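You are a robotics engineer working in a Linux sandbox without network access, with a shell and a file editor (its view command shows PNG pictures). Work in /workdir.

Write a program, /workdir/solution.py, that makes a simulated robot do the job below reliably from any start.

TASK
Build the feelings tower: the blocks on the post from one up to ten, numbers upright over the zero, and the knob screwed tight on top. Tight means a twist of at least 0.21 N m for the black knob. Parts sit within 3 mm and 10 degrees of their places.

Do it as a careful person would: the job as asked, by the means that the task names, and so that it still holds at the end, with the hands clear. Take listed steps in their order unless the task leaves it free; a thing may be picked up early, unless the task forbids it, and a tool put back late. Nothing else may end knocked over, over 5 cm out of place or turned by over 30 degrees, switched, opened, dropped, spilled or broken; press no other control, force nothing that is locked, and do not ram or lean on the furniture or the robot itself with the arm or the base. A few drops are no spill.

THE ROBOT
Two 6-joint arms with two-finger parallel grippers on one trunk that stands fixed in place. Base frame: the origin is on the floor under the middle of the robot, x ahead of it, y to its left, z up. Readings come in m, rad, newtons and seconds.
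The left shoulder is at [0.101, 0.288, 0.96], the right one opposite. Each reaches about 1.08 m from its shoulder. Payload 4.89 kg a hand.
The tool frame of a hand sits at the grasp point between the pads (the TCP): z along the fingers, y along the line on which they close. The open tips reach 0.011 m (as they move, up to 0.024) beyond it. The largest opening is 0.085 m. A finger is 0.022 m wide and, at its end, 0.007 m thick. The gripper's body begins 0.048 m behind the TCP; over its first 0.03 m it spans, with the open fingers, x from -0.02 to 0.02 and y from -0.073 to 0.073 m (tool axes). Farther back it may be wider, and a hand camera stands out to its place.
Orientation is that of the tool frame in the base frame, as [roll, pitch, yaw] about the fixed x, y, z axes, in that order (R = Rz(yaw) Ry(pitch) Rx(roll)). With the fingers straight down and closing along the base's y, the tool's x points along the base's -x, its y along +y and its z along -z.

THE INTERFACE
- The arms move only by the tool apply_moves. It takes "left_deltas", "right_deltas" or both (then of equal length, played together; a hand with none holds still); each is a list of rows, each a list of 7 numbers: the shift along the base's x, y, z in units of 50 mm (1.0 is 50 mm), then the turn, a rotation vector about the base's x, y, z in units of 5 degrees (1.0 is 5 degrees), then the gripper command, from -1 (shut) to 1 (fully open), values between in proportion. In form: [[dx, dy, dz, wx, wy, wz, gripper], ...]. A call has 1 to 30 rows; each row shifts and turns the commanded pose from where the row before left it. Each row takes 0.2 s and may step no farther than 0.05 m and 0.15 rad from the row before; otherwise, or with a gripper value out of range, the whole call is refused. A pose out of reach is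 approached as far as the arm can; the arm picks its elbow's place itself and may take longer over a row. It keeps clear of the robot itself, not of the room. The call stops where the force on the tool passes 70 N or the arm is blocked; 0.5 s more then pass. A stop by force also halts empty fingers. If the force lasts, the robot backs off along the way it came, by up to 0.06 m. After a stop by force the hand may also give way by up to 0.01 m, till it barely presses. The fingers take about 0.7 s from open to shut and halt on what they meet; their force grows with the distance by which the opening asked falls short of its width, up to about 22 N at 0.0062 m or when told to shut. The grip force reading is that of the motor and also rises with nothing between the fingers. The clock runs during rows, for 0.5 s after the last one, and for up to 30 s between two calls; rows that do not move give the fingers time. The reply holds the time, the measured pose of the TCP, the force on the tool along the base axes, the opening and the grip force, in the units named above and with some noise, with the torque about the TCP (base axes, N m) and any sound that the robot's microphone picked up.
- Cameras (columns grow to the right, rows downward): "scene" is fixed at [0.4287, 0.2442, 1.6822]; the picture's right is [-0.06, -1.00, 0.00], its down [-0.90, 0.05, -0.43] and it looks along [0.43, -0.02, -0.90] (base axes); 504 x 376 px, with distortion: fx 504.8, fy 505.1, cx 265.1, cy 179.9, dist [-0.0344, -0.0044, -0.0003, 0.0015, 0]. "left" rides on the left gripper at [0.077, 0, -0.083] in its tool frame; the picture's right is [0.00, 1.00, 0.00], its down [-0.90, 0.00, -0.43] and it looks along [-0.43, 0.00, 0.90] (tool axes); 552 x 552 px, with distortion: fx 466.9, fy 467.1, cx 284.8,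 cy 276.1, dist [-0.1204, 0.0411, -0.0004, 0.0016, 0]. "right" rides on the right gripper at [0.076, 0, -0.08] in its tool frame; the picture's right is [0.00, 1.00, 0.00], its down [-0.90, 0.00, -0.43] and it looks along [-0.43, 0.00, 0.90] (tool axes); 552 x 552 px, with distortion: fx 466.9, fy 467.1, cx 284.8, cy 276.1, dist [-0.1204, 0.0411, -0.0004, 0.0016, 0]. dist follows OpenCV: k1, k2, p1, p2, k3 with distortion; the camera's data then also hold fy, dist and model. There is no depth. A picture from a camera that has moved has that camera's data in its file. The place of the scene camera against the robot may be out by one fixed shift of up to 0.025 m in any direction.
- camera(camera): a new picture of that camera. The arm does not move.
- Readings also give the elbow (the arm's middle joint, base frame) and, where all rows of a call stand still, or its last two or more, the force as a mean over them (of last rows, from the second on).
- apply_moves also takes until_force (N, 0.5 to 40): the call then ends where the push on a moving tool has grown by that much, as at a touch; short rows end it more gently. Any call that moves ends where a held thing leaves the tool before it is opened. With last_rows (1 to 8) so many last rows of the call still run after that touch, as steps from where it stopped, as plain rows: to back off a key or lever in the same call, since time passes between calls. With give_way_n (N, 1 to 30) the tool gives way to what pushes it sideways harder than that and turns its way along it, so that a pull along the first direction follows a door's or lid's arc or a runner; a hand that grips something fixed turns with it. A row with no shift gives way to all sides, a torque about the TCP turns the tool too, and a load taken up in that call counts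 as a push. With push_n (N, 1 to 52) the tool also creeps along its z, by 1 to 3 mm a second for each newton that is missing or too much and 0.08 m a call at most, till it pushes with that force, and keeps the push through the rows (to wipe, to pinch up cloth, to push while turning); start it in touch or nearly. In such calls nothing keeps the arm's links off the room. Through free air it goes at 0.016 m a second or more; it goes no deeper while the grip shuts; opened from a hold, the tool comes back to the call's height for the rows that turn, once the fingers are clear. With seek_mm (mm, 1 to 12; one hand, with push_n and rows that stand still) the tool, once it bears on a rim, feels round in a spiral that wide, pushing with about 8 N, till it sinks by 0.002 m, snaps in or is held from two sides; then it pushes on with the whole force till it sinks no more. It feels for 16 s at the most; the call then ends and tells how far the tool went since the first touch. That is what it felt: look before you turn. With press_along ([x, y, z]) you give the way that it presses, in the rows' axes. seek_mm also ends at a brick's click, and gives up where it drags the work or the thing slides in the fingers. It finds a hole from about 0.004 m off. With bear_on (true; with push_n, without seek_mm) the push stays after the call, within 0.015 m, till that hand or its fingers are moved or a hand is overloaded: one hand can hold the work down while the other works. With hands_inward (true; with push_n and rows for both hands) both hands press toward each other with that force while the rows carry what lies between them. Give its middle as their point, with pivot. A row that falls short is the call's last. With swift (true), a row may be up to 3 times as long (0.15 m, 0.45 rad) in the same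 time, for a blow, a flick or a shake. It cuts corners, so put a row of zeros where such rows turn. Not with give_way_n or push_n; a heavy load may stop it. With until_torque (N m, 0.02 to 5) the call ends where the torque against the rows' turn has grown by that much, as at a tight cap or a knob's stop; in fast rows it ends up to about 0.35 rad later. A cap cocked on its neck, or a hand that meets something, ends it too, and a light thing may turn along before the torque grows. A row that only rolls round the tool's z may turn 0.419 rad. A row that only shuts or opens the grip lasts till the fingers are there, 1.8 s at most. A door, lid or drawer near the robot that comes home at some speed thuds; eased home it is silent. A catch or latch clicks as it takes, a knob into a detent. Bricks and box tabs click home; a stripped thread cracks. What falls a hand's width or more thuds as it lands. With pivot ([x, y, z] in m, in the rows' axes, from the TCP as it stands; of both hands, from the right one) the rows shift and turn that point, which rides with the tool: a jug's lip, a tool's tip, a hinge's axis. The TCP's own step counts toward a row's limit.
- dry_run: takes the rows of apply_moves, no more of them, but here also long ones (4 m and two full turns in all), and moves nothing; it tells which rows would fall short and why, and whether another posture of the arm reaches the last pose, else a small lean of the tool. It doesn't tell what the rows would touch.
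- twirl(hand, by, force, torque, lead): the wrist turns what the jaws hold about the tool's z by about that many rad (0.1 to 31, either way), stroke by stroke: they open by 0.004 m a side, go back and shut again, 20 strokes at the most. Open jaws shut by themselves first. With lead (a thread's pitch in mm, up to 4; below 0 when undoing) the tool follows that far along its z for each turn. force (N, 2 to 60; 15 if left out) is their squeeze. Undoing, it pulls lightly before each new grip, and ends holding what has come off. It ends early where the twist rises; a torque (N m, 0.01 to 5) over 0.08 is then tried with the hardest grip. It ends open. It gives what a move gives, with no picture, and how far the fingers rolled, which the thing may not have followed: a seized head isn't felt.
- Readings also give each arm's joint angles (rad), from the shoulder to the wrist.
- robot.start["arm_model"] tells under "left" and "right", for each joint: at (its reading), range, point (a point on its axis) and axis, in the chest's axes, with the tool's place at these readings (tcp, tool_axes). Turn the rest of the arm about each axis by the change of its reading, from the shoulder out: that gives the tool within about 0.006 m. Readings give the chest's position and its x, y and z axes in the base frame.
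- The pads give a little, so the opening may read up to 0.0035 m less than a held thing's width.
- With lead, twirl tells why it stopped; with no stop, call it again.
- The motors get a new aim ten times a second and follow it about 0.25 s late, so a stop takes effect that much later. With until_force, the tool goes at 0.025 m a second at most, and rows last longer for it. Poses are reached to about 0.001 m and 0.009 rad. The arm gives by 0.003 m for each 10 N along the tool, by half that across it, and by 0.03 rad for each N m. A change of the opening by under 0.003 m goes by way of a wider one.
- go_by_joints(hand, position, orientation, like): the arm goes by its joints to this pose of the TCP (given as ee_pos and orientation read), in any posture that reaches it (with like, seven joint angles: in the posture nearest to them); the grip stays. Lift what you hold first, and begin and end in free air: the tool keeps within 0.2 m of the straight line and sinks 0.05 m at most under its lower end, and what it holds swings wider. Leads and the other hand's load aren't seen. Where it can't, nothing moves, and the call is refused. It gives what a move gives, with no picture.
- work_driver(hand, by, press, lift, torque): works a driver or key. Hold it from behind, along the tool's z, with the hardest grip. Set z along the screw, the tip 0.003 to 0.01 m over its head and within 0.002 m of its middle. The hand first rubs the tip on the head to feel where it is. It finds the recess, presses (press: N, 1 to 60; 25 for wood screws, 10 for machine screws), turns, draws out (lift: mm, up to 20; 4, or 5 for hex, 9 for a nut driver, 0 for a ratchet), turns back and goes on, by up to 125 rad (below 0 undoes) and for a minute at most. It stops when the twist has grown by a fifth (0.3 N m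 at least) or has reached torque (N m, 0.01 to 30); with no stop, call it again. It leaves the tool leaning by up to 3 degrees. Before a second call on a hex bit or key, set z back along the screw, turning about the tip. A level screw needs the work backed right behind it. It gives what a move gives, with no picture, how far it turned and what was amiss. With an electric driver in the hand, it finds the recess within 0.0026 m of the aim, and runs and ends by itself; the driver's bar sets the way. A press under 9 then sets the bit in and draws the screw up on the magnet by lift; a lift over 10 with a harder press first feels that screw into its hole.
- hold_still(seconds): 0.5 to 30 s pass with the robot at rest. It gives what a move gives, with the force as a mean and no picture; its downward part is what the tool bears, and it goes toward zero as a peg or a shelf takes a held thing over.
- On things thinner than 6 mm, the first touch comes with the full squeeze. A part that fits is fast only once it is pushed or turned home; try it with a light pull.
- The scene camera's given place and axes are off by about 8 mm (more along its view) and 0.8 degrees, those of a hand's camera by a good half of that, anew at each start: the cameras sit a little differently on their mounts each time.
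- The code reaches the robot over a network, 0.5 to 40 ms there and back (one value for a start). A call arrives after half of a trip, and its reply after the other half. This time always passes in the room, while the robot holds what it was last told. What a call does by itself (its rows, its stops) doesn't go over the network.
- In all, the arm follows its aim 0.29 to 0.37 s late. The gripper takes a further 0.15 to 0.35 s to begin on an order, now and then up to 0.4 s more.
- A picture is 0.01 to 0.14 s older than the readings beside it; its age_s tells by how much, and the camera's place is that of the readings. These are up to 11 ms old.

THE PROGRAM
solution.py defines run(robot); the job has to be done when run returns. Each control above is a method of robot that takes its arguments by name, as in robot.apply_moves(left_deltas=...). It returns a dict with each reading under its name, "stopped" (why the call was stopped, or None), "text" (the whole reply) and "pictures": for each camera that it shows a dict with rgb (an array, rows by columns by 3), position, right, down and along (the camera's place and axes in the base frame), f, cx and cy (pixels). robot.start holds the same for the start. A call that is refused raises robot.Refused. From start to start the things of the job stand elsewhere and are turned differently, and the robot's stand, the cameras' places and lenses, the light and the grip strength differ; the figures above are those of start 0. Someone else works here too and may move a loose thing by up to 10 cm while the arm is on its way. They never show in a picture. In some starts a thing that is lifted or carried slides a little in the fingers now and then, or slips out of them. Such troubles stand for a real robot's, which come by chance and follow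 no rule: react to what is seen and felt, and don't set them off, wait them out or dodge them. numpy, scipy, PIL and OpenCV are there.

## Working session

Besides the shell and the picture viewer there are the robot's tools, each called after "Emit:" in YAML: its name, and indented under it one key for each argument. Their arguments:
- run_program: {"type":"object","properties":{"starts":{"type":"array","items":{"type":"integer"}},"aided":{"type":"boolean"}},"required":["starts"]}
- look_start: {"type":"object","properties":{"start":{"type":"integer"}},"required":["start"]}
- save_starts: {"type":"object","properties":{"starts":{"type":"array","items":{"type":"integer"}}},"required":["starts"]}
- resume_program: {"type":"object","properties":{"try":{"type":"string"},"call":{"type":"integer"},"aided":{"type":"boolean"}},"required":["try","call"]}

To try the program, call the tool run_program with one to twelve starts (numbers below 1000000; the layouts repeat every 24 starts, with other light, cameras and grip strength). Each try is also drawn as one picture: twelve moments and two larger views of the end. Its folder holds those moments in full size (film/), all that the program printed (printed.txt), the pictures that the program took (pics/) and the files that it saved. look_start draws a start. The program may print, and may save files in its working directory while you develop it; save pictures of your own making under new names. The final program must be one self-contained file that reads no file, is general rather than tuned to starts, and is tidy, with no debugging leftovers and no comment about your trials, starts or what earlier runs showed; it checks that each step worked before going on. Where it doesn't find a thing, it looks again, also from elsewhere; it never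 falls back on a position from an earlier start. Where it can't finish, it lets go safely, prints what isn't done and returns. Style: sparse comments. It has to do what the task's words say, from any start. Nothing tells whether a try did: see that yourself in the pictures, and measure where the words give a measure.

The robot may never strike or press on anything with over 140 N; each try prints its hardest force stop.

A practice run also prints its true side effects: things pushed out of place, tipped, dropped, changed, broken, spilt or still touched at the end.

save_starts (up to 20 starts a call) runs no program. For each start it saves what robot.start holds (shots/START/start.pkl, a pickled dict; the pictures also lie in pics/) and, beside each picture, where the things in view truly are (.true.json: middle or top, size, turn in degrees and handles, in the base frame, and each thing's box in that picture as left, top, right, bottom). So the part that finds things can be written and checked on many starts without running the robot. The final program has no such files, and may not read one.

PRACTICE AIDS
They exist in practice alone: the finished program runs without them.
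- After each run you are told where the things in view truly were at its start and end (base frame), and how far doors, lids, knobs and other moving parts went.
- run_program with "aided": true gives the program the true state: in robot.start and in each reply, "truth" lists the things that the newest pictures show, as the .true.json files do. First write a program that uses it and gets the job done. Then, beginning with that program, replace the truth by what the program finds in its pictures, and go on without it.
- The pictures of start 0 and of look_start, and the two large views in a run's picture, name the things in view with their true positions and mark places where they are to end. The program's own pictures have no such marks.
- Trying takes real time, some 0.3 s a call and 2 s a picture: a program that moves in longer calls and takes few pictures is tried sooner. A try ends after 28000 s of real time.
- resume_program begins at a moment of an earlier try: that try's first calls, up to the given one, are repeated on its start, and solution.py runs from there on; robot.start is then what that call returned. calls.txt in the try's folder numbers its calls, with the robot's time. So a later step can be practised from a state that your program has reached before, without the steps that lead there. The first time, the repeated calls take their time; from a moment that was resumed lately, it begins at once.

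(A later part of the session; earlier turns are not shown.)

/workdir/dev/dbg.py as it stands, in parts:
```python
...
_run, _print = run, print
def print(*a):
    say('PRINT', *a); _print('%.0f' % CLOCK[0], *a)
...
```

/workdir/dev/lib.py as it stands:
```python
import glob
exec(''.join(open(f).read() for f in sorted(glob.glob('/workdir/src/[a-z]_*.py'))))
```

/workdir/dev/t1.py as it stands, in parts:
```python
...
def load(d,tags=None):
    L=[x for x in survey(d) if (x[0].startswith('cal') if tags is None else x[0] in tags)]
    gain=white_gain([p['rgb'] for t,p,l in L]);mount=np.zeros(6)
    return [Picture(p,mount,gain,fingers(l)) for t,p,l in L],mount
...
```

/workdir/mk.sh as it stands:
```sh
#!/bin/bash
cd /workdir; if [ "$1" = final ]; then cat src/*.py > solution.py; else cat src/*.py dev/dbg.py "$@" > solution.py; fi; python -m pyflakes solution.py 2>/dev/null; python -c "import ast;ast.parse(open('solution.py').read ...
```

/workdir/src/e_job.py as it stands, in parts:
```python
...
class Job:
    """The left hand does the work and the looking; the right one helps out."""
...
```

```bash
cd /workdir && cat src/d_hand.py && sed -n 1,330p src/e_job.py
```

```text
# ---------------------------------------------------------------- moving

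class Hand:
    """One arm of the robot. Every move starts from the measured pose, so errors do not add up."""

    def __init__(self, robot, name):
        self.robot, self.name = robot, name
        self.arm = Arm(robot.start, name)
        self.reply = robot.start
        self.opening = WIDEST
        self.hold = None
        self.leant = False

    def read(self, key):
        return np.array(self.reply[f"{self.name}_{key}"])

    @property
    def pose(self):
        return self.arm.pose_of(self.read("ee_pos"), Rotation.from_euler("xyz", self.read("orientation")).as_matrix())

    @property
    def width(self):
        return float(self.read("grip_width"))

    def balls(self):
        centres, radii, _ = self.arm.balls(self.pose[None], hand_balls(self.width))
        return centres[0, radii > 0.01], radii[radii > 0.01]

    def fingers(self):
        pose, axes = self.pose, tool_axes(self.pose)
        return [Box(pose[:3] + axes @ [0, side * (self.width / 2 + 0.016), tip_reach(self.width) - 0.048],
                    axes, (0.03, 0.032, 0.1)) for side in (-1, 1)]

    def fingertips(self):
        pose, axes = self.pose, tool_axes(self.pose)
        return [Box(pose[:3] + axes @ [0, side * (self.width / 2 + 0.004), tip_reach(self.width)], axes, [0.008] * 3)
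                for side in (-1, 1)]

    def row(self, start=None, end=None):
        grip = np.clip(2 * self.opening / WIDEST - 1, -1, 1)
        if start is None:
            return [0.0] * 6 + [float(grip)]
        twist = turn_of(tool_axes(end) @ tool_axes(start).T)
        return np.r_[(end - start)[:3] / 0.05, twist / (5 * DEG), grip].tolist()

    def play(self, rows, **options):
        """Runs the rows; tells whether they ran to their end."""
        for done in range(0, len(rows), 30):
            self.reply = self.robot.apply_moves(**{f"{self.name}_deltas": rows[done:done + 30]}, **options)
            self.leant |= "leant on" in self.reply["text"]
            if self.hold and self.width < self.hold.width - 0.008:
                raise Slipped(self.hold.part)
            if self.reply["stopped"]:
                return False
        return True

    def move(self, *corners, step=0.04, **options):
        rows, here, self.leant = [], self.pose, False
        for corner in corners:
            change = corner - here
            count = int(max(np.linalg.norm(change[:3]) / step, np.abs(change[3:]).sum() / 0.135)) + 1
            path = here + np.linspace(0, 1, count + 1)[:, None] * change
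            rows += [self.row(*pair) for pair in zip(path, path[1:])] + [self.row()]
            here = corner
        return self.play(rows, **options)

    def back_off(self, corners):
        """Goes back to the corner of the path that the hand passed last."""
        off = [np.linalg.norm((between(*leg, 0.01) - self.pose) * METRIC, axis=1).min()
               for leg in zip(corners, corners[1:])]
        self.move(corners[np.argmin(off)])

    def feel(self, goal, force):
        """Moves slowly till the goal or a touch; tells whether it touched."""
        return not self.move(goal, step=0.01, until_force=force)

    def settle(self, goal, tolerance=0.0006):
        for _ in range(3):
            if np.linalg.norm((goal - self.pose) * [1, 1, 0.5, 0.04, 0.04, 0.04]) > tolerance:
                self.move(goal)

    def grip(self, opening):
        self.opening = opening
        self.play([self.row()])

    def force(self):
        self.play([self.row()] * 3)
        return self.read("mean force")

    def twirl(self, angle, torque):
        """Turns the knob on its thread; tells whether the twist rose to the torque."""
        lead = float(1000 * THREAD_LEAD * np.sign(angle))
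        self.reply = self.robot.twirl(hand=self.name, by=angle, force=15, torque=torque, lead=lead)
        self.opening = self.width
        return "torque asked for" in (self.reply["stopped"] or "")


# ---------------------------------------------------------------- the job

BLOCKS = range(1, 11)
LEFT_REST, RIGHT_REST = np.array([(0.62, 0.35, 1.1, 0, 0, 0), (0.48, -0.33, 1.1, 0, 0, 0)])
SURVEY = np.array([(0.70, 0.35, 1.08, 0, 0, 0), (0.80, 0.34, 1.03, 90, 0, 0), (0.80, 0.03, 1.03, 90, 0, 0),
                   (0.74, 0.00, 1.07, 0, 0, 0), (0.68, 0.17, 1.00, 0, 25, 0),
                   (0.80, 0.20, 1.03, -90, 10, 0)]) * [1, 1, 1, DEG, DEG, DEG]
STARTING_TORQUE, TIGHT_TORQUE, UNHELD_TORQUE = 0.15, 0.34, 0.24


class Job:
    """The left hand does the work and the looking; the right one helps out."""

    def __init__(self, robot):
        self.robot = robot
        self.hand, self.helper = Hand(robot, "left"), Hand(robot, "right")
        self.scene = Scene()
        self.mount, self.gain = np.zeros(6), np.ones(3)
        self.tracks = {}
        self.unmoved = set()
        self.doubted = set()
        self.pictures = {}
        self.last_seen = {}
        self.latest = None
        self.knob_fell = False
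        self.tight = False

    def planner(self, without=None, hand=None):
        hand, other = (self.helper, self.hand) if hand is self.helper else (self.hand, self.helper)
        return Planner(self.scene, hand.arm, without, other.balls())

    def travel(self, goal, opening=None, hand=None):
        """Takes a hand to the goal by a free path."""
        hand = hand or self.hand
        if opening is not None:
            hand.opening = opening
        for _ in range(3):
            start = hand.pose
            path = self.planner(hand=hand).route(start, goal, hand.hold.width if hand.hold else hand.opening, hand.hold)
            if path is None:
                raise Retry("there is no free path")
            ended = hand.move(*path, step=0.03 if hand.hold else 0.04)
            if hand.leant:
                hand.arm.swell += 0.005
                hand.back_off([start, *path])
            elif ended and np.linalg.norm(hand.pose[:3] - goal[:3]) < 0.01:
                return
        raise Retry("the hand did not get there")

    # ------------------------------------------------------------ looking

    def snap(self):
        hand = self.hand
        data = self.robot.camera(camera=hand.name)["pictures"][hand.name]
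        held = [hand.hold.placed(hand.pose)] if hand.hold else []
        self.latest = Picture(data, self.mount, self.gain, hand.fingers() + held)
        return self.latest

    def look(self):
        """Takes a picture and notes which of the parts are no longer where they were."""
        picture = self.snap()
        for part in filter(None, (*self.scene.loose.values(), self.scene.stand)):
            sighting = Sighting(part, picture, 4, self.scene.things())
            if sighting.in_view > 0.7 and sighting.expected > 20 and len(sighting.points) < 0.25 * sighting.expected:
                self.doubted.add(part.name)
        for name in self.doubted - {"knob", "stand"}:
            self.detect(name, [picture])
        return picture

    def known(self, name):
        return self.scene.stand if name == "stand" else self.scene.loose.get(name)

    def note(self, part, pictures):
        """Takes a part's new place into the scene."""
        if part.name == "stand":
            self.scene.stand = part
        else:
            self.scene.loose[part.name] = part
        self.last_seen[part.name] = part.centre
        self.pictures[part.name] = list(pictures)
        self.doubted.discard(part.name)
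        self.unmoved.discard(part.name)

    def others(self, name):
        """What may hide the part."""
        things = self.scene.things(name != "stand" or name not in self.doubted)
        return [box for box in things if box is not self.known(name)]

    def fitted(self, parts, pictures, freedom=ON_TABLE, reaches=(8, 4, 2)):
        """Fits each of the guesses to the pictures: (share, how much of it they show, part), the best first."""
        found = []
        for part in parts if freedom is FREE else filter(self.scene.has_place_for, parts):
            share, sightings = fit(part, pictures, freedom, reaches, self.others(part.name))
            views = sum(sighting.in_view for sighting in sightings)
            if views > 0.55 and self.scene.has_place_for(part):
                found.append((share, views, part))
        return sorted(found, key=lambda result: -result[0] - 0.05 * min(result[1], 3))

    def candidates(self, name, picture):
        """Poses in which the picture may show the part: on any side, on the table or on the stand's base."""
        scene = self.scene
        parts = guesses(name, picture, scene.table, any_side=True)
        if name != "stand":
            parts += [part for part in guesses(name, picture, scene.table + BASE_TOP, any_side=True)
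                      if scene.stand.distance(part.centre) < part.rise() + 0.001]
        return parts

    def detect(self, name, pictures):
        """Looks for the part lying flat on the table in these pictures and notes it; tells whether it was found."""
        parts = [part for picture in pictures for part in guesses(name, picture, self.scene.table)]
        for share, views, part in self.fitted(parts, pictures):
            if share > 0.58 and views > 1.3 if name == "knob" else share > 0.66:
                self.note(part, pictures)
                return True
        return False

    def survey(self):
        """Looks the table over, calibrates the hand's camera on the parts and finds the room."""
        scene, pictures = self.scene, []
        self.helper.move(RIGHT_REST)
        for shift in ([0, 0, 0], [-0.06, 0, 0.07]):
            for pose in shifted(SURVEY, shift):
                self.hand.move(pose, pose)
                pictures.append(self.snap())
            self.gain = white_gain([picture.raw for picture in pictures])
            for picture in pictures:
                picture.balance(self.gain)
            tracks = list(filter(None, (track_of(name, pictures, scene.table) for name in (*BLOCKS, "stand"))))
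            if len(tracks) >= 4:
                break
        else:
            raise GiveUp("too few of the tower's parts are in sight")
        scene.table = calibrate(self.mount, scene.table, tracks)
        scene.wall, scene.sheet = find_wall(pictures, scene.table), find_sheet(pictures, scene.table)
        scene.speaker = find_speaker(pictures, scene.table)
        for part, _ in tracks:
            self.note(part, pictures)
        for reach in (3, 2):
            for part, kept in tracks:
                sightings = [Sighting(part, picture, reach, scene.things()) for picture in pictures]
                kept[:] = [s for s in sightings if s.in_view > 0.3 and s.hits(part) > 0.5 * s.expected]
            scene.table = calibrate(self.mount, scene.table, tracks)
        self.tracks = {part.name: (part.at(part.centre), sightings) for part, sightings in tracks}
        self.unmoved = set(self.tracks) - {"stand"}
        for name in ("stand", *BLOCKS, "knob"):
            if not self.known(name) and not self.detect(name, pictures):
                self.doubted.add(name)

    def recalibrate(self, name, picture):
        """Adds a close view of a block that still lies as in the survey to the calibration."""
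        scene, (surveyed, sightings) = self.scene, self.tracks[name]
        part = surveyed.at(surveyed.centre)
        share, close = fit(part, [picture], reaches=(6, 3, 2), others=self.others(name))
        if share > 0.7 and part.offset(surveyed) < 0.0015:
            sightings += close
            rise = calibrate(self.mount, scene.table, list(self.tracks.values())) - scene.table
            scene.table += rise
            for part in (*scene.loose.values(), scene.stand):
                part.centre[2] += rise

    def view(self, points, weights, pictures):
        """Moves to a view of the points other than those of the pictures and looks; None if there is none."""
        hand = self.hand
        opening = hand.hold.width if hand.hold else WIDEST
        pose = self.planner().view(hand.pose, points, weights, opening, hand.hold, [seen.eye for seen in pictures])
        if pose is None:
            return None
        self.travel(pose, None if hand.hold else WIDEST)
        return self.look()

    def view_part(self, part, pictures):
        return self.view(part.to_base(part.shape), np.ones(len(part.shape)), pictures)

    def search(self, name):
        """Looks from view to view, outward from where the part was last seen, till it is found."""
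        scene, pictures, misses = self.scene, [], []
        scene.loose.pop(name, None)
        cells = scene.grid((0.6, 1.1), -0.15, 0.005, 0.025)
        cells = cells[(scene.sheet.distance(cells) > 0.01) & (scene.speaker.distance(cells) > 0.01)]
        cells = np.vstack([cells, *(part.to_base(CORNERS * part.half) for part in scene.perches(name))])
        weights = np.exp(-np.linalg.norm(cells - self.last_seen.get(name, cells.mean(0)), axis=1) / 0.08)
        for attempt in range(16):
            picture = self.view(cells, weights, pictures) if attempt else self.look()
            if picture is None:
                continue
            pictures.append(picture)
            weights[picture.shows(cells, scene.things(), 30)] *= 0.2
            parts = self.candidates(name, picture) + scene.perches(name)
            for share, _, part in self.fitted(parts, [picture])[:2]:
                if share > 0.25 and sum(np.linalg.norm(part.centre - miss) < 0.02 for miss in misses) < 2:
                    if self.examine(part, picture):
                        return
                    misses.append(part.centre)
        raise GiveUp(f"{Part(name)} is nowhere to be seen")

    def examine(self, guess, picture):
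        """Looks at what may be the part from more sides and notes it in whatever pose it has, if it is."""
        name, table, pictures = guess.name, self.scene.table, [picture]
        sure, enough = (0.72, 0.55) if name == "knob" else (0.85, 0.66)
        found = []
        for _ in range(2):
            pictures += filter(None, [self.view_part(guess, pictures)])
            parts = [guess.at(guess.centre), *self.candidates(name, pictures[-1])]
            found = [(share, part) for share, views, part in self.fitted(parts, pictures) if views > 1.3]
            if found and found[0][0] > sure:
                break
        else:
            if name != "stand":
                parts = [guess.at(guess.centre), *tumbled(guess, pictures, table)]
                results = self.fitted(parts, pictures, FREE, (16, 8, 4, 2))
                found += [(share - 0.08, part) for share, views, part in results if views > 1.3]
        share, part = max(found, key=first, default=(0.0, None))
        if share > enough:
            self.note(part, pictures)
        return share > enough

    def locate(self, name):
        """The part as it lies, with the side that carries its print made sure of."""
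        if name in self.doubted:
            self.search(name)
        for _ in range(4):
            part, pictures = self.known(name), self.pictures[name]
            if name == "knob" or not pictures or read_print(part, pictures, self.scene.things()) > 0.45:
                break
            picture = self.view_part(part, pictures)
            if picture and not self.confirm(name, picture):
                raise Retry(f"{part} is not where it was")
        return self.known(name)

    def confirm(self, name, picture):
        """Measures the part anew near its known place; tells whether it was there."""
        if name in self.unmoved:
            self.recalibrate(name, picture)
        old, others = self.known(name), self.others(name)
        earlier, freedom = ([], ON_TABLE) if old.lies_flat() else (self.pictures[name][-3:], FREE)
        for reaches in ((6, 3, 2), (16, 8, 4, 2)):
            part = old.at(old.centre)
            fit(part, [*earlier, picture], freedom, reaches, others)
            sighting = Sighting(part, picture, 2, others)
            if sighting.in_view > 0.3 and sighting.hits(part) > (0.4 if name == "knob" else 0.6) * sighting.expected:
                self.note(part, (self.pictures[name][-6:] if part.offset(old) < 0.002 else earlier) + [picture])
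                return True
        self.doubted.add(name)
        return False

    def inspect(self):
        """Measures how the held part sits in the fingers; tells whether it was made out there."""
        hand = self.hand
        picture = self.look()
        pose, blockers, picture.blockers = hand.pose, picture.blockers, []
        axes, expected = tool_axes(pose), hand.hold.placed(pose)
        if expected.is_block:
            freedom = np.c_[FREE[:, :3], np.r_[0, 0, 0, axes[:, 1]]]
        else:
            # One picture hardly tells how far off the round knob is, but it can only have slid downward.
            freedom = np.c_[FREE[:, 2], np.r_[axes[:, 1], 0, 0, 0]]
        enough = 0.62 if expected.is_block else 0.4
        tries = [(0, (14, 7, 3, 3)), (0, (40, 20, 10, 5, 3)), (0.4, (30, 15, 7, 3)), (-0.4, (30, 15, 7, 3))]
        share, best = 0.0, expected
        for pitch, reaches in tries[:4 if expected.is_block else 2]:
            if share < enough:
                part = expected.at(expected.centre, turn(pitch * axes[:, 1]) @ expected.axes)
                share, best = max((share, best), (fit(part, [picture], freedom, reaches)[0], part), key=first)
        seen = share > enough - 0.2
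        if seen and best.is_block:
            turned = best.at(best.centre)
            best = turned if read_print(turned, [picture]) > 0.6 else best
        if seen:
            hand.hold = Hold(best, pose[:3], axes)
        picture.blockers = blockers[:-1] + [hand.hold.placed(pose)]
        return seen

    def seated(self, name):
        """Whether a look shows the block at its place in the tower, the right way round."""
        picture, seat, part = self.look(), self.scene.seat(name), self.scene.seat(name)
        share, sightings = fit(part, [picture], FREE[:, [2, 5]], (8, 4, 3))
        if share < 0.4 or sightings[0].in_view < 0.4 or abs(part.centre[2] - seat.centre[2]) > 0.003:
            return False
        return read_print(part, [picture], [self.scene.post()]) < 0.6 or part.offset(seat) < 0.01

    # ------------------------------------------------------------ handling

    def approach(self, name, pose, opening):
        """Brings the open fingers over the grasp and looks closely; returns the corrected grasp."""
        hand, part = self.hand, self.known(name)
        before = part.at(part.centre)
        self.travel(raised(pose, LOOK_HEIGHT), opening)
        picture = self.look()
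        if self.known(name) is part and not self.confirm(name, picture):
            self.detect(name, [picture])
        if name in self.doubted:
            raise Retry(f"{part} is not where it was")
        part = self.locate(name)
        turned = turn_of(part.axes @ before.axes.T) if part.is_block else np.cross(before.axes[:, 2], part.axes[:, 2])
        pose = hand.arm.pose_of(part.centre + turn(turned) @ (pose[:3] - before.centre), turn(turned) @ tool_axes(pose))
        if (np.linalg.norm(part.centre - before.centre) > 0.004 or np.linalg.norm(turned) > 6 * DEG
                or self.planner(name).column_room(pose[None], opening) < -0.0005):
            raise Retry(f"{part} lies otherwise than thought")
        if np.linalg.norm(hand.pose[:3] - pose[:3]) > 1.2 * LOOK_HEIGHT:
            self.travel(raised(pose, LOOK_HEIGHT), opening)
        return pose

    def descend(self, name, pose):
        """Lowers the open fingers round the part, or comes up again from what is in their way."""
        hand, scene, part = self.hand, self.scene, self.known(name)
        hand.move(raised(pose, 0.028))
        stopped = hand.leant or hand.feel(pose, 6) and hand.pose[2] > pose[2] + 0.004
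        if hand.leant:
            hand.arm.swell += 0.005
        elif not stopped:
            return hand.settle(pose, 0.0012)
        tips = hand.fingertips()
        hand.move(raised(pose, LOOK_HEIGHT))
        doubted, self.doubted = self.doubted | {name}, self.doubted | set(scene.loose)
        self.look()
        self.doubted &= doubted
        if name not in self.doubted and np.linalg.norm(self.known(name).centre - part.centre) < 0.003:
            scene.unseen += tips
        raise Retry(f"the hand met something on its way down to {part}")

    def pick(self, part):
        """Takes the part in a grasp that leads to the tower, or brings it nearer to one."""
        hand, scene, name = self.hand, self.scene, part.name
        grasp = self.planner(name).best_grasp(part)
        if grasp is None:
            return self.coax(part)
        width, opening = grasp[1].width, grasp[1].opening
        pose = self.approach(name, grasp[0], opening)
```

```bash
cd /workdir && sed -n 330,640p src/e_job.py
```

```text
        pose = self.approach(name, grasp[0], opening)
        self.descend(name, pose)
        hand.grip(0.0)
        if not -0.005 < hand.width - width < 0.004:
            hand.grip(opening)
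            hand.move(raised(pose, LOOK_HEIGHT))
            self.doubted.add(name)
            raise Retry(f"the fingers did not close on {part}")
        scene.unseen.clear()
        hand.hold = Hold(scene.loose.pop(name), hand.pose[:3], tool_axes(hand.pose))
        if scene.post().distance(part.centre) < 0.006:
            clear = raised(pose, scene.table + STUD_TOP + 0.025 - part.centre[2])
            lifted = not hand.feel(clear, 8)
        else:
            lifted = hand.move(raised(pose, LOOK_HEIGHT), step=0.03)
        if not lifted or not self.inspect() and part.is_block:
            hand.feel(pose, 4)
            self.note(self.let_go(lambda here: raised(here, LOOK_HEIGHT)), [])
            self.doubted.add(name)
            raise Retry(f"{part} did not come up in the fingers")

    def coax(self, part):
        """Shifts a part out of a corner with the shut fingers of either hand."""
        self.doubted.add(part.name)
        self.travel(LEFT_REST)
        shifts = self.planner(part.name).shifts(part)[:2]
        shifts += [0.028 * unit(shift) for shift in shifts]
        best = (-0.003, None)
        for shift, hand, on_top in itertools.product(shifts, (self.hand, self.helper), (False, True)):
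            room, start, end = self.planner(part.name, hand).stroke(part, shift, on_top)
            best = max(best, (room, (hand, start, end, shift, on_top)), key=first)
            if room > 0.0025:
                break
        if best[1] is None:
            self.scene.unseen.clear()
            raise Retry(f"there is no way to get at {part}")
        hand, start, end, shift, on_top = best[1]
        self.travel(raised(start, 0.025), 0.0, hand)
        hand.settle(raised(start, 0.025))
        hand.feel(raised(start, -0.005 * on_top), 3)
        if hand.pose[2] < start[2] + 0.008 and not hand.leant:
            pressing = {"push_n": 4, "press_along": [0, 0, -1]} if on_top else {"until_force": 10}
            for pose in between(hand.pose, hand.pose + end - start, 0.025)[1:]:
                if not hand.move(pose, step=0.005, **pressing) or hand.pose[2] < start[2] - 0.004:
                    break
            self.last_seen[part.name] = part.centre + shift
        hand.move(raised(hand.pose, 0.025))
        self.scene.loose.pop(part.name)
        self.rest_helper()

    def let_go(self, then):
        """Opens the fingers and takes them away; returns the part as it was left."""
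        hand = self.hand
        hold, hand.hold = hand.hold, None
        part = hold.placed(hand.pose)
        self.last_seen[part.name] = part.centre
        hand.grip(hold.opening)
        hand.move(then(hand.pose))
        return part

    def lay_down(self):
        """Lays the held part on the table, turned a step nearer to what the tower needs."""
        hand = self.hand
        for _ in range(3):
            plan = self.planner().laying([hand.hold], self.last_seen[hand.hold.part.name])
            if plan is None:
                raise GiveUp(f"there is no place to lay {hand.hold.part} down")
            pose = plan[1]
            self.travel(raised(pose, 0.03))
            hand.feel(raised(pose, -0.001), 4)
            if hand.pose[2] < pose[2] + 0.008:
                break
            hand.move(raised(pose, LOOK_HEIGHT))
            self.inspect()
        part = self.let_go(lambda here: raised(here, LOOK_HEIGHT))
        lowest = np.abs(part.axes[2]).argmax()
        up = part.axes[:, lowest] * np.sign(part.axes[2, lowest])
        part.axes = turn(np.cross(up, UP)) @ part.axes
        part.centre[2] = self.scene.table + part.rise()
        self.note(part, [])

    def line_up(self):
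        """Brings the held part over the post; returns the pose that seats it, or None."""
        hand = self.hand
        poses = self.planner().mounting(hand.hold)
        if poses is None:
            return None
        self.travel(stood_back(poses[1]))
        self.inspect()
        if not self.confirm("stand", self.latest):
            raise Retry("the stand is not where it was")
        for _ in range(3):
            poses = self.planner().mounting(hand.hold)
            if poses is None:
                return None
            if np.linalg.norm(hand.pose[:3] - poses[1][:3]) < 0.004:
                hand.settle(poses[1])
                return poses[0]
            hand.move(poses[1], step=0.03)
            self.inspect()
        return None

    def thread(self, name):
        """Carries the held block down the post to its seat and lets it go there."""
        hand, scene = self.hand, self.scene
        for _ in range(4):
            goal = self.line_up()
            if goal is None:
                return self.lay_down()
            over = hand.pose
            on_post = max(goal[2], over[2] - 0.034)
            hand.feel(np.r_[goal[:2], on_post - 0.001, goal[3:]], 7)
            if hand.pose[2] < on_post + 0.008:
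                break
            hand.move(over)
        else:
            return self.lay_down()
        for attempt in range(6):
            if hand.pose[2] < goal[2] + 0.002:
                break
            if attempt:
                self.inspect()
                gap = hand.hold.placed(hand.pose).centre[2] - scene.seat(name).centre[2]
                goal[2] = hand.pose[2] - gap
                if gap < 0.002:
                    break
            goal[:2] = hand.pose[:2] + np.clip(0.0004 * hand.force()[:2], -0.002, 0.002)
            hand.feel(raised(goal, -0.001), 8 + 2 * attempt)
        self.let_go(withdrawn)
        if not self.seated(name):
            self.doubted.add(name)
            raise Retry(f"block {name} is not seen at its seat")
        scene.stacked = name

    def find_stud(self, goal):
        """Feels round the goal till the held knob sinks onto the stud; tells whether it did."""
        hand = self.hand

        def touch(shift):
            pose = shifted(goal, shift)
            hand.settle(raised(pose, 0.016))
            hand.feel(pose, 3)
            return hand.pose[2]

        rim = min(touch(side * 0.007 * tool_axes(goal)[:, 1]) for side in (-1, 1))
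        if abs(rim - KNOB_HEIGHT / 2 - goal[2]) < 0.005:
            if any(touch(0.001 * np.sqrt(k) * heading(2.4 * k)) < rim - 0.0016 for k in range(25)):
                return True
            if self.knob_fell:
                # A fallen knob that sinks nowhere has its hole on top.
                hand.hold.part.axes = hand.hold.part.axes @ np.diag([1.0, -1, -1])
        hand.move(raised(goal, 0.025))
        return False

    def knob_grasp(self):
        """The pose that grasps the knob at its place."""
        centre = self.scene.seat("knob").centre
        return np.r_[centre + 0.02 * UP, self.hand.arm.bearing(centre), 0, 0]

    def screw(self):
        """Sets the held knob on the stud and turns it tight while the right hand holds the stand."""
        hand = self.hand
        goal = self.line_up()
        if goal is None or not self.find_stud(goal):
            return self.lay_down()
        hand.hold = None
        self.last_seen["knob"] = self.scene.seat("knob").centre
        self.doubted.add("knob")
        tight = False
        if not hand.twirl(3 * np.pi, STARTING_TORQUE) and hand.width > KNOB_RADIUS:
            torque = TIGHT_TORQUE if self.hold_stand() else UNHELD_TORQUE
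            for _ in range(7):
                if not tight and hand.width > KNOB_RADIUS:
                    hand.feel(self.knob_grasp(), 6)
                    tight = hand.twirl(3 * np.pi, torque)
        self.tight = tight and abs(self.knob_gap()) < 0.003
        if not self.tight:
            self.unscrew()
            raise Retry("the knob did not go home")

    def knob_gap(self):
        """Feels how far the knob's top stands above its place; far below zero if there is no knob on the stud."""
        hand, top = self.hand, self.knob_grasp()
        top[2:4] = self.scene.table + STUD_TOP + KNOB_HEIGHT / 2 + tip_reach(0), hand.pose[3]
        hand.move(raised(top, 0.02))
        hand.grip(0.0)
        hand.feel(raised(top, -0.007), 3)
        gap = hand.pose[2] - top[2]
        hand.move(raised(top, 0.02))
        return gap

    def unscrew(self):
        """Takes the knob off the stud again, if it is on it."""
        hand, seat, grasp = self.hand, self.scene.seat("knob"), self.knob_grasp()
        hold = Hold(seat, grasp[:3], tool_axes(grasp))
        for _ in range(6):
            gap = self.knob_gap()
            if gap < -0.005:
                break
            hand.grip(hold.opening)
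            hand.feel(raised(grasp, gap), 6)
            hand.twirl(-4 * np.pi, 2 * TIGHT_TORQUE)
            if abs(hand.width - hold.width) < 0.004:
                hand.hold, hand.opening = hold, 0.0
                self.doubted.discard("knob")
                hand.feel(raised(hand.pose, 0.025), 6)
                return
        self.knob_fell = True

    def hold_stand(self):
        """Presses the stand's base down with the right hand's fingertips; tells whether that can be done."""
        helper, stand = self.helper, self.scene.stand
        spots = stand.to_base(np.array([(x, y, stand.half[2]) for x in (-0.046, -0.023, 0, 0.023, 0.046)
                                        for y in (-0.033, 0, 0.033)]))
        poses = np.array([(*spot - aimed(azimuth, tilt) @ [0.011, 0, tip_reach(0)], azimuth, tilt, 0)
                          for spot in spots for tilt in np.array([35, 42, 50]) * DEG
                          for azimuth in helper.arm.bearing(spot) + np.arange(-40, 41, 10) * DEG])
        rooms = self.planner(hand=helper).column_room(raised(poses, 0.015), 0.0, 0.02) - 0.005 * poses[:, 4]
        for pose in poses[np.argsort(-rooms)[:min(3, (rooms > -0.005).sum())]]:
            with contextlib.suppress(Retry):
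                self.travel(raised(pose, 0.02), 0.0, helper)
                if helper.feel(raised(pose, -0.004), 4) and helper.pose[2] < pose[2] + 0.006:
                    return helper.play([helper.row()] * 8, push_n=20, press_along=[0, 0, -1], bear_on=True)
                helper.move(raised(pose, 0.02))
        return False

    def rest_helper(self):
        helper = self.helper
        if np.linalg.norm(helper.pose[:3] - RIGHT_REST[:3]) > 0.05:
            if helper.read("force")[2] > 8:
                helper.move(raised(helper.pose, 0.025))
            self.travel(RIGHT_REST, 0.0, helper)

    def recover(self, name):
        """Frees the fingers after the part has slipped out of them."""
        hand = self.hand
        near_post = self.scene.post().distance(hand.hold.placed(hand.pose).centre) < 0.02
        self.let_go(withdrawn if near_post else lambda here: raised(here, 0.02))
        self.doubted.add(name)
        self.knob_fell |= name == "knob"

    def done(self, name):
        return self.tight if name == "knob" else self.scene.stacked >= name

    def step(self, name):
        """Takes one part as far toward its place in the tower as one grasp can."""
        scene = self.scene
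        self.rest_helper()
        if "stand" in self.doubted or not scene.stacked:
            self.locate("stand")
        if not self.hand.hold:
            part = self.locate(name)
            if part.is_block and part.offset(scene.seat(name)) < 0.005:
                scene.stacked = scene.loose.pop(name).name
                return
            if part.is_block or scene.post().distance(part.centre) > 0.006:
                self.pick(part)
            else:
                self.doubted.add(scene.loose.pop(name).name)
                self.travel(raised(self.knob_grasp(), 0.04))
                self.unscrew()
        if self.hand.hold and name == "knob":
            self.screw()
        elif self.hand.hold:
            self.thread(name)

    def add(self, name):
        """Puts one part into the tower, planning anew whenever something goes amiss."""
        setbacks = 0
        for _ in range(24):
            try:
                self.step(name)
            except Slipped:
                print(f"Trying again: {Part(name)} slipped from the fingers")
                self.recover(name)
            except Retry as reason:
                print(f"Trying again: {reason}")
                setbacks += 1
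                if setbacks % 3 == 0 and not self.hand.hold:
                    self.doubted.add(name)
            if self.done(name):
                return
        raise GiveUp(f"{Part(name)} could not be put on")

    def clear_off(self):
        """Lays down what is still held and takes both hands away from the work."""
        if self.scene.wall is None:
            return
        for step in (lambda: self.hand.hold and self.lay_down(), self.rest_helper, lambda: self.travel(LEFT_REST)):
            with contextlib.suppress(GiveUp, Retry, Slipped, self.robot.Refused):
                step()


def run(robot):
    job = Job(robot)
    try:
        job.survey()
        for name in (*BLOCKS, "knob"):
            job.add(name)
    except (GiveUp, robot.Refused) as reason:
        print(f"Stopped: {reason}.")
    finally:
        job.clear_off()
    left = [str(Part(name)) for name in (*BLOCKS, "knob") if not job.done(name)]
    print(f"Not in place: {', '.join(left)}." if left else "The tower is built and the knob is tight.")
```

```bash
cd /workdir && cat dev/dbg.py dev/res.py dev/kdrop.py dev/tl.sh; ls runs; cat dev/ed.py
```

```text
# ---- development wrapper: records every call and prints a trace
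import pickle, time, traceback, functools
TRACE = []
def say(*a):
    line = '%6.1f ' % CLOCK[0] + ' '.join(str(x) for x in a)
    TRACE.append(line)
CLOCK = [0.0]
def fmt(x):
    if isinstance(x, Part): return '%s%s yaw %.0f up %.2f' % (x.name, (x.centre * 1e3).round(1).tolist(), x.yaw / DEG, x.axes[2, 2])
    if isinstance(x, np.ndarray) and x.shape == (6,): return '(%s|%s)' % (' '.join('%.1f' % v for v in x[:3] * 1e3), ' '.join('%.1f' % v for v in x[3:] / DEG))
    if isinstance(x, Picture): return 'pic%d' % x.number
    if isinstance(x, Hold): return 'hold%s' % (x.part.centre * 1e3).round(1).tolist()
    if isinstance(x, (tuple, list)): return '[' + ' '.join(fmt(y) for y in x[:3]) + ('' if len(x) < 4 else ' ..%d' % len(x)) + ']'
    if isinstance(x, np.ndarray): return str(x.round(3).tolist()) if x.size < 7 else 'array'
    if isinstance(x, float): return '%.4g' % x
    return 'fn' if callable(x) else str(x)
DEPTH = [0]
def traced(cls, name, after=None, before=False):
    f = getattr(cls, name)
    @functools.wraps(f)
    def g(self, *a, **k):
        if before: say(' ' * DEPTH[0] + '> ' + name, *map(fmt, a))
        DEPTH[0] += 1; t0 = time.process_time()
        try: r = f(self, *a, **k)
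        finally: DEPTH[0] -= 1
        if not before: say(' ' * DEPTH[0] + name, *map(fmt, a), '->', fmt(r), after(self, *a) if after else '', '' if time.process_time() - t0 < 2 else 'cpu%.0f' % (time.process_time() - t0))
        return r
    setattr(cls, name, g)
for n in ('pick', 'coax', 'lay_down', 'thread', 'screw', 'search', 'hold_stand', 'survey', 'unscrew', 'recover'):
    traced(Job, n, before=True)
traced(Job, 'detect', lambda j, n, p: fmt(j.known(n))); traced(Job, 'knob_gap'); traced(Job, 'find_stud'); traced(Job, 'examine', lambda j, g, p: fmt(j.known(g.name)));traced(Job, 'fitted'); traced(Job, 'seated', lambda j, *a: fmt(LASTFIT[1]) + ' share %.2f' % LASTFIT[0]); traced(Hand, 'twirl', lambda h, *a: fmt(h.pose) + ' rolled %s w %s' % (h.reply.get('fingers rolled'), h.width))
traced(Job, 'confirm', lambda j, n, p: fmt(j.known(n)) + ' share %.2f' % LASTFIT[0])
traced(Job, 'inspect', lambda j: fmt(j.hand.hold) + ' ' + fmt(j.hand.hold.placed(j.hand.pose)) + ' share %.2f' % LASTFIT[0])
traced(Hand, 'feel', lambda h, *a: fmt(h.pose) + ' F %s' % h.read('force').tolist()); traced(Hand, 'force'); traced(Hand, 'grip', lambda h, *a: h.width)
traced(Planner, 'best_grasp'); traced(Planner, 'shifts'); traced(Planner, 'route')
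LASTFIT = [0.0, None]
_fit = fit
def fit(*a, **k):
    r = _fit(*a, **k); LASTFIT[:] = r[0], a[0]; return r
_read = read_print
def read_print(part, *a):
    r = _read(part, *a); say(' ' * DEPTH[0] + 'print', fmt(part), 'lead %.2f' % r); return r
_init = Picture.__init__
def _numbered(self, data, *a, **k):
    _init(self, data, *a, **k); self.number = data.get('number', -1)
Picture.__init__ = _numbered
class Recorder:
    def __init__(self, robot):
        self.robot, self.start, self.Refused = robot, robot.start, robot.Refused
        self.log = [('start', {}, self.slim(robot.start))]
    def slim(self, o):
        o = dict(o)
        if o.get('pictures'): o['pictures'] = {c: {k: v for k, v in p.items() if k != 'rgb'} for c, p in o['pictures'].items()}
        return o
    def __getattr__(self, name):
        def call(**k):
            o = getattr(self.robot, name)(**k)
            for p in (o.get('pictures') or {}).values(): p['number'] = len(self.log)
            self.log.append((name, k, self.slim(o))); CLOCK[0] = o.get('time_s', CLOCK[0])
            odd = [x for x in o if not x.startswith(('left_', 'right_', 'chest', 'stopped', 'stops so', 'hardest')) and 'joints allow' not in x and x not in ('taken', 'text', 'time_s', 'pictures', 'truth', 'fingers rolled', 'strokes')]
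            if odd: say('!! call', len(self.log) - 1, [(x, o[x]) for x in odd])
            if o.get('stopped') and 'as much as was asked' not in o['stopped']: say('!! call', len(self.log) - 1, o['stopped'])
            return o
        return call
_job_init = Job.__init__
JOBS = []
def _keep(self, robot):
    _job_init(self, robot); JOBS.append(self)
Job.__init__ = _keep
_run, _print = run, print
def print(*a):
    say('PRINT', *a); _print('%.0f' % CLOCK[0], *a)
def run(robot, save=True):
    r = Recorder(robot); t0 = time.process_time()
    try: _run(r)
    except Exception:
        say(traceback.format_exc()); _print(traceback.format_exc()[-500:])
        if not save: raise
    finally:
        s = JOBS[-1].scene
        say('room', s.wall, s.speaker and s.speaker.centre.round(3), s.sheet and s.sheet.to_base(np.array([-.098, 0, -.14])).round(3), 'table', s.table, (JOBS[-1].mount * 1e3).round(1))
        _print('calls', len(r.log), 'cpu %.0f' % (time.process_time() - t0), 'odd', sum('!!' in x for x in TRACE))
        if save:
            pickle.dump(r.log, open('log.pkl', 'wb')); open('trace.txt', 'w').write('\n'.join(TRACE) + '\n')


# ---- development: goes on from a stored state
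def restored(robot, path):
    class Loader(pickle.Unpickler):
        def find_class(self, module, name):
            return globals()[name] if module == 'old' else super().find_class(module, name)
    job = Loader(open(path, 'rb')).load()
    fresh = Job.__new__(Job)
    class Fake: start = pickle.load(open('/workdir/shots/0/start.pkl', 'rb'))
    _job_init(fresh, Fake)
    for a, b in ((job, fresh), (job.hand, fresh.hand), (job.helper, fresh.helper), (job.scene, fresh.scene)):
        for k, v in b.__dict__.items(): a.__dict__.setdefault(k, v)
    job.robot = job.hand.robot = job.helper.robot = robot
    JOBS.append(job)
    job.hand.play([job.hand.row()]); job.helper.reply = job.hand.reply
    return job
def _run(robot):
    job = restored(robot, '/workdir/dev/state_011_start39_265.pkl'); hand = job.hand
    hand.hold = Hold(Part('knob').at(hand.pose[:3] - .0185 * UP), hand.pose[:3], tool_axes(hand.pose))
    job.travel(np.array(DROP) * [1, 1, 1, DEG, DEG, DEG])
    robot.apply_moves(left_deltas=[[0] * 6 + [1]]); job.recover('knob')
    try: job.add('knob')
    except GiveUp as e: print(e)
    job.clear_off(); print('tight', job.tight)
_search = Job.search
def search(self, name):
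    try: _search(self, name)
    finally:
        for n, k, o in self.robot.log[::-1]:
            t = [t for t in o.get('truth') or [] if name in str(t.get('name'))]
            if t: say('TRUTH', {k: v for k, v in t[0].items() if k not in ('box', 'size', 'handles', 'name')}); break
        if self.known(name): say('FOUND', fmt(self.known(name)), self.known(name).axes[2].round(2))
Job.search = search
#!/bin/bash
# last run's trace, short
d=${1:-$(ls -d /workdir/runs/* | tail -1)}; grep -v -E 'route|fitted|^.{7} +(grip|print)' $d/trace.txt | cut -c1-${W:-175}
002_start1
004_start0
005_start0
006_start1
006_start10
006_start11
006_start12
006_start15
006_start16
006_start18
006_start19
006_start2
006_start21
006_start23
006_start4
007_start13
007_start16
008_start27
008_start28
008_start37
008_start45
009_start28
010_start24
010_start29
011_start26
011_start39
011_start42
011_start52
012_start39
013_start39
014_start39
015_start39
016_start39
017_start42
017_start52
018_start39
def sub(path, old, new):
    s=open(path).read(); assert s.count(old)==1,(path,old,s.count(old)); open(path,'w').write(s.replace(old,new))
def cut(path, a, b, new):
    s=open(path).read(); i=s.index(a); j=s.index(b,i) if b else len(s); open(path,'w').write(s[:i]+new+s[j:])
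A,B,C,D,E=('/workdir/src/'+n+'.py' for n in ('a_head','b_see','c_plan','d_hand','e_job'))
```

```bash
cd /workdir && ls runs/018_start39 && cat runs/018_start39/printed.txt | tail -20 && python - <<'E'
import pickle,glob
for r in ('018_start39','017_start52','011_start52','011_start42','008_start37'):
    try: log=pickle.load(open(f'runs/{r}/log.pkl','rb'))
    except Exception as e: print(r,e); continue
    print(r)
    for n,k,o in log:
        if n=='twirl':
            print('  ',{a:(round(b,2) if isinstance(b,float) else b) for a,b in k.items()}, '|', o.get('stopped'), o.get('fingers rolled'), o.get('strokes'), o.get('left_moment'), o['time_s'])
    last=[o for n,k,o in log if n=='twirl']
    if last and r.startswith('018'): print(last[-1]['text'])
E
```

```text
calls.txt
film
film.png
log.pkl
pics
printed.txt
solution.py
trace.txt
711 tight True
calls 56 cpu 6 odd 1
018_start39
   {'hand': 'left', 'by': 9.42, 'force': 15, 'torque': 0.15, 'lead': 1.25} | None 9.425 5 [-0.01, 0.0, -0.02] 539.0
   {'hand': 'left', 'by': 9.42, 'force': 15, 'torque': 0.34, 'lead': 1.25} | None 9.425 5 [0.0, 0.0, 0.02] 592.6
   {'hand': 'left', 'by': 9.42, 'force': 15, 'torque': 0.34, 'lead': 1.25} | None 9.425 5 [-0.03, -0.03, 0.0] 637.8
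   {'hand': 'left', 'by': 9.42, 'force': 15, 'torque': 0.34, 'lead': 1.25} | None 9.425 5 [0.0, -0.02, -0.02] 682.3
   {'hand': 'left', 'by': 9.42, 'force': 15, 'torque': 0.34, 'lead': 1.25} | the twist at the wrist rose to the torque asked for 0.0 2 [-0.01, 0.0, -0.01] 696.2
time_s: 696.2
left_ee_pos: [0.8753, 0.2246, 0.9683]
left_orientation: [-3.14, 0.0, 2.866]
left_force: [-0.1, -0.5, 0.7]
left_mean force: [0.68, 0.23, -0.27]
left_moment: [-0.01, 0.0, -0.01]
left_grip_width: 0.0449
left_grasp_force: 0.0
left_joint angles: [0.073, 0.915, 0.0, 0.681, 1.593, 1.569, -0.201]
left_elbow: [0.3936, 0.3883, 1.2212]
right_ee_pos: [0.8129, 0.2334, 0.7815]
right_orientation: [-3.135, 0.89, -2.374]
right_force: [-2.0, -2.2, 18.6]
right_mean force: [-1.83, -1.39, 19.03]
right_still pressing with: 20
right_moment: [0.11, -0.13, 0.06]
right_grip_width: 0.0
right_grasp_force: 34.0
right_joint angles: [0.538, 1.297, 0.0, 0.866, 3.04, 1.4, -0.145]
right_elbow: [0.4077, -0.2053, 1.0761]
chest position: [-0.0004, -0.0002, 0.9599]
chest axes: [[1.0, 0.0, 0.0006], [0.0, 1.0, 0.0002], [-0.0006, -0.0002, 1.0]]
fingers rolled: 0.0
strokes: 2
stopped: the twist at the wrist rose to the torque asked for
017_start52
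011_start52
   {'hand': 'left', 'by': 12.57, 'force': 15, 'torque': 0.15, 'lead': 1.25} | None 12.566 6 [0.0, -0.01, -0.01] 760.4
   {'hand': 'left', 'by': 15.71, 'force': 15, 'torque': 0.34, 'lead': 1.25} | None 15.708 7 [0.01, 0.01, -0.02] 836.0
   {'hand': 'left', 'by': 15.71, 'force': 15, 'torque': 0.34, 'lead': 1.25} | the twist at the wrist rose to the torque asked for 9.756 6 [0.01, 0.01, 0.01] 885.8
011_start42
   {'hand': 'left', 'by': 12.57, 'force': 15, 'torque': 0.15, 'lead': 1.25} | None 12.566 6 [-0.02, 0.03, 0.02] 681.0
   {'hand': 'left', 'by': 15.71, 'force': 15, 'torque': 0.34, 'lead': 1.25} | None 15.708 7 [0.01, -0.02, 0.0] 770.2
   {'hand': 'left', 'by': 15.71, 'force': 15, 'torque': 0.34, 'lead': 1.25} | the twist at the wrist rose to the torque asked for 10.123 6 [-0.01, -0.01, 0.0] 821.7
008_start37
   {'hand': 'left', 'by': 12.57, 'force': 15, 'torque': 0.34, 'lead': 1.25} | None 12.566 6 [0.06, 0.01, 0.0] 471.0
   {'hand': 'left', 'by': 15.71, 'force': 15, 'torque': 0.34, 'lead': 1.25} | None 15.708 7 [-0.01, 0.02, 0.04] 547.2
   {'hand': 'left', 'by': 15.71, 'force': 15, 'torque': 0.34, 'lead': 1.25} | the twist at the wrist rose to the torque asked for 9.704 6 [0.02, 0.01, 0.01] 598.1
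```

```bash
cd /workdir && tail -12 runs/018_start39/calls.txt | cut -c1-160 && cat > /tmp/t.py <<'E'

def _run(robot):
    class Fake: start = pickle.load(open('/workdir/shots/0/start.pkl', 'rb'))
    job = Job(Fake); robot.apply_moves(left_deltas=[[0]*6+[-1]])
    for k in range(14):
        o = robot.apply_moves(left_deltas=[[0,0,0,0,0,0.15,-1],[0]*6+[-1],[0]*6+[-1]])
        _print(k, o['left_orientation'][2], o['left_moment'], o['left_grip_width'])
E
./mk.sh /tmp/t.py
```

```text
309 637.8 s twirl
310 639.1 s apply_moves
311 682.3 s twirl
312 683.4 s apply_moves
313 696.2 s twirl
314 697.3 s apply_moves
315 698.8 s apply_moves
316 700.7 s apply_moves
317 701.8 s apply_moves
318 702.9 s apply_moves
319 707.6 s apply_moves
320 711.1 s apply_moves
```

Emit:
resume_program:
  try: "018_start39"
  call: 313
  aided: true

```text
start 39: the program ran to its end; ended at 723 s after 15 calls; force stops 0; side effects: tower stand is still touched; tower knob is still touched; picture: runs/019_start39/film.png
truly, at the start (base frame, m): tower stand middle [0.875, 0.225, 0.839], turned 18.0 degrees; number one block middle [0.97, 0.002, 0.739], turned -138.0 degrees; number two block middle [0.742, 0.424, 0.739], turned -165.0 degrees; number three block middle [0.869, 0.455, 0.739], turned 30.0 degrees; number four block middle [0.711, 0.112, 0.739], turned 73.0 degrees; number five block middle [0.828, 0.352, 0.739], turned 48.0 degrees; number six block middle [0.926, 0.083, 0.739], turned -6.0 degrees; number seven block middle [0.698, 0.544, 0.739], turned -111.0 degrees; number eight block middle [0.823, 0.096, 0.739], turned 120.0 degrees; number nine block middle [0.732, 0.332, 0.739], turned -106.0 degrees; number ten block middle [0.674, 0.203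, 0.739], turned 61.0 degrees; black knob middle [0.904, 0.369, 0.741], turned 48.0 degrees; door lever middle [0.439, 0.666, 1.021], turned to -0.0 degrees (shut 0.0, open 40.0); blue plug middle [0.646, -0.128, 0.737], turned 0.0 degrees; green plug middle [0.68, -0.052, 0.737], turned 0.0 degrees; white plug middle [0.714, -0.128, 0.737], turned 0.0 degrees
truly, at the end (base frame, m): tower stand middle [0.875, 0.225, 0.839], turned 18.0 degrees; number one block middle [0.875, 0.224, 0.767], turned 18.0 degrees; number two block middle [0.875, 0.224, 0.785], turned 18.0 degrees; number three block middle [0.875, 0.224, 0.803], turned 18.0 degrees; number four block middle [0.875, 0.225, 0.821], turned 18.0 degrees; number five block middle [0.875, 0.225, 0.839], turned 18.0 degrees; number six block middle [0.875, 0.225, 0.857], turned 18.0 degrees; number seven block middle [0.876, 0.225, 0.875], turned 18.0 degrees; number eight block middle [0.875, 0.224, 0.893], turned 18.0 degrees; number nine block middle [0.876, 0.225, 0.911], turned 17.0 degrees; number ten block middle [0.875, 0.225, 0.929], turned 17.0 degrees; black knob middle [0.875, 0.225, 0.948], turned 22.0 degrees; leaflet middle [1.117, 0.174, 0.863], turned -91.0 degrees; grey worry stone middle [0.975, 0.488, 0.74], turned -20.0 degrees; red plug middle [0.748, -0.052, 0.737], turned 0.0 degrees; white worry stone middle [1.063, 0.488, 0.74], turned -2.0 degrees
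truly, parts that move: door lever turns from 0 (shut) to 40 (open) degrees: -0 at the start, -0 to -0 on the way, -0 at the end
0 2.758 [-0.2, 0.16, -0.09] 0.0287
1 2.773 [0.21, 0.18, -0.22] 0.0287
2 2.784 [0.19, -0.15, -0.33] 0.0287
3 2.798 [-0.07, -0.07, -0.27] 0.0287
4 2.812 [0.09, 0.03, -0.19] 0.0287
5 2.824 [0.05, 0.05, -0.21] 0.0287
6 2.84 [0.21, -0.1, -0.31] 0.0287
7 2.852 [-0.07, 0.16, -0.19] 0.0287
8 2.864 [-0.33, 0.11, -0.08] 0.0287
9 2.876 [0.56, -0.06, -0.24] 0.0287
10 2.892 [0.5, -0.11, -0.27] 0.0287
11 2.906 [0.43, -0.08, -0.27] 0.0287
12 2.918 [0.0, 0.2, -0.11] 0.0287
13 2.932 [-0.24, 0.07, -0.09] 0.0287
calls 16 cpu 0 odd 0
```

```bash
cd /workdir && ./mk.sh && (OMP_NUM_THREADS=1 nohup python dev/p1.py > /tmp/p1.out 2>&1 &)
```

```text
(no output)
```

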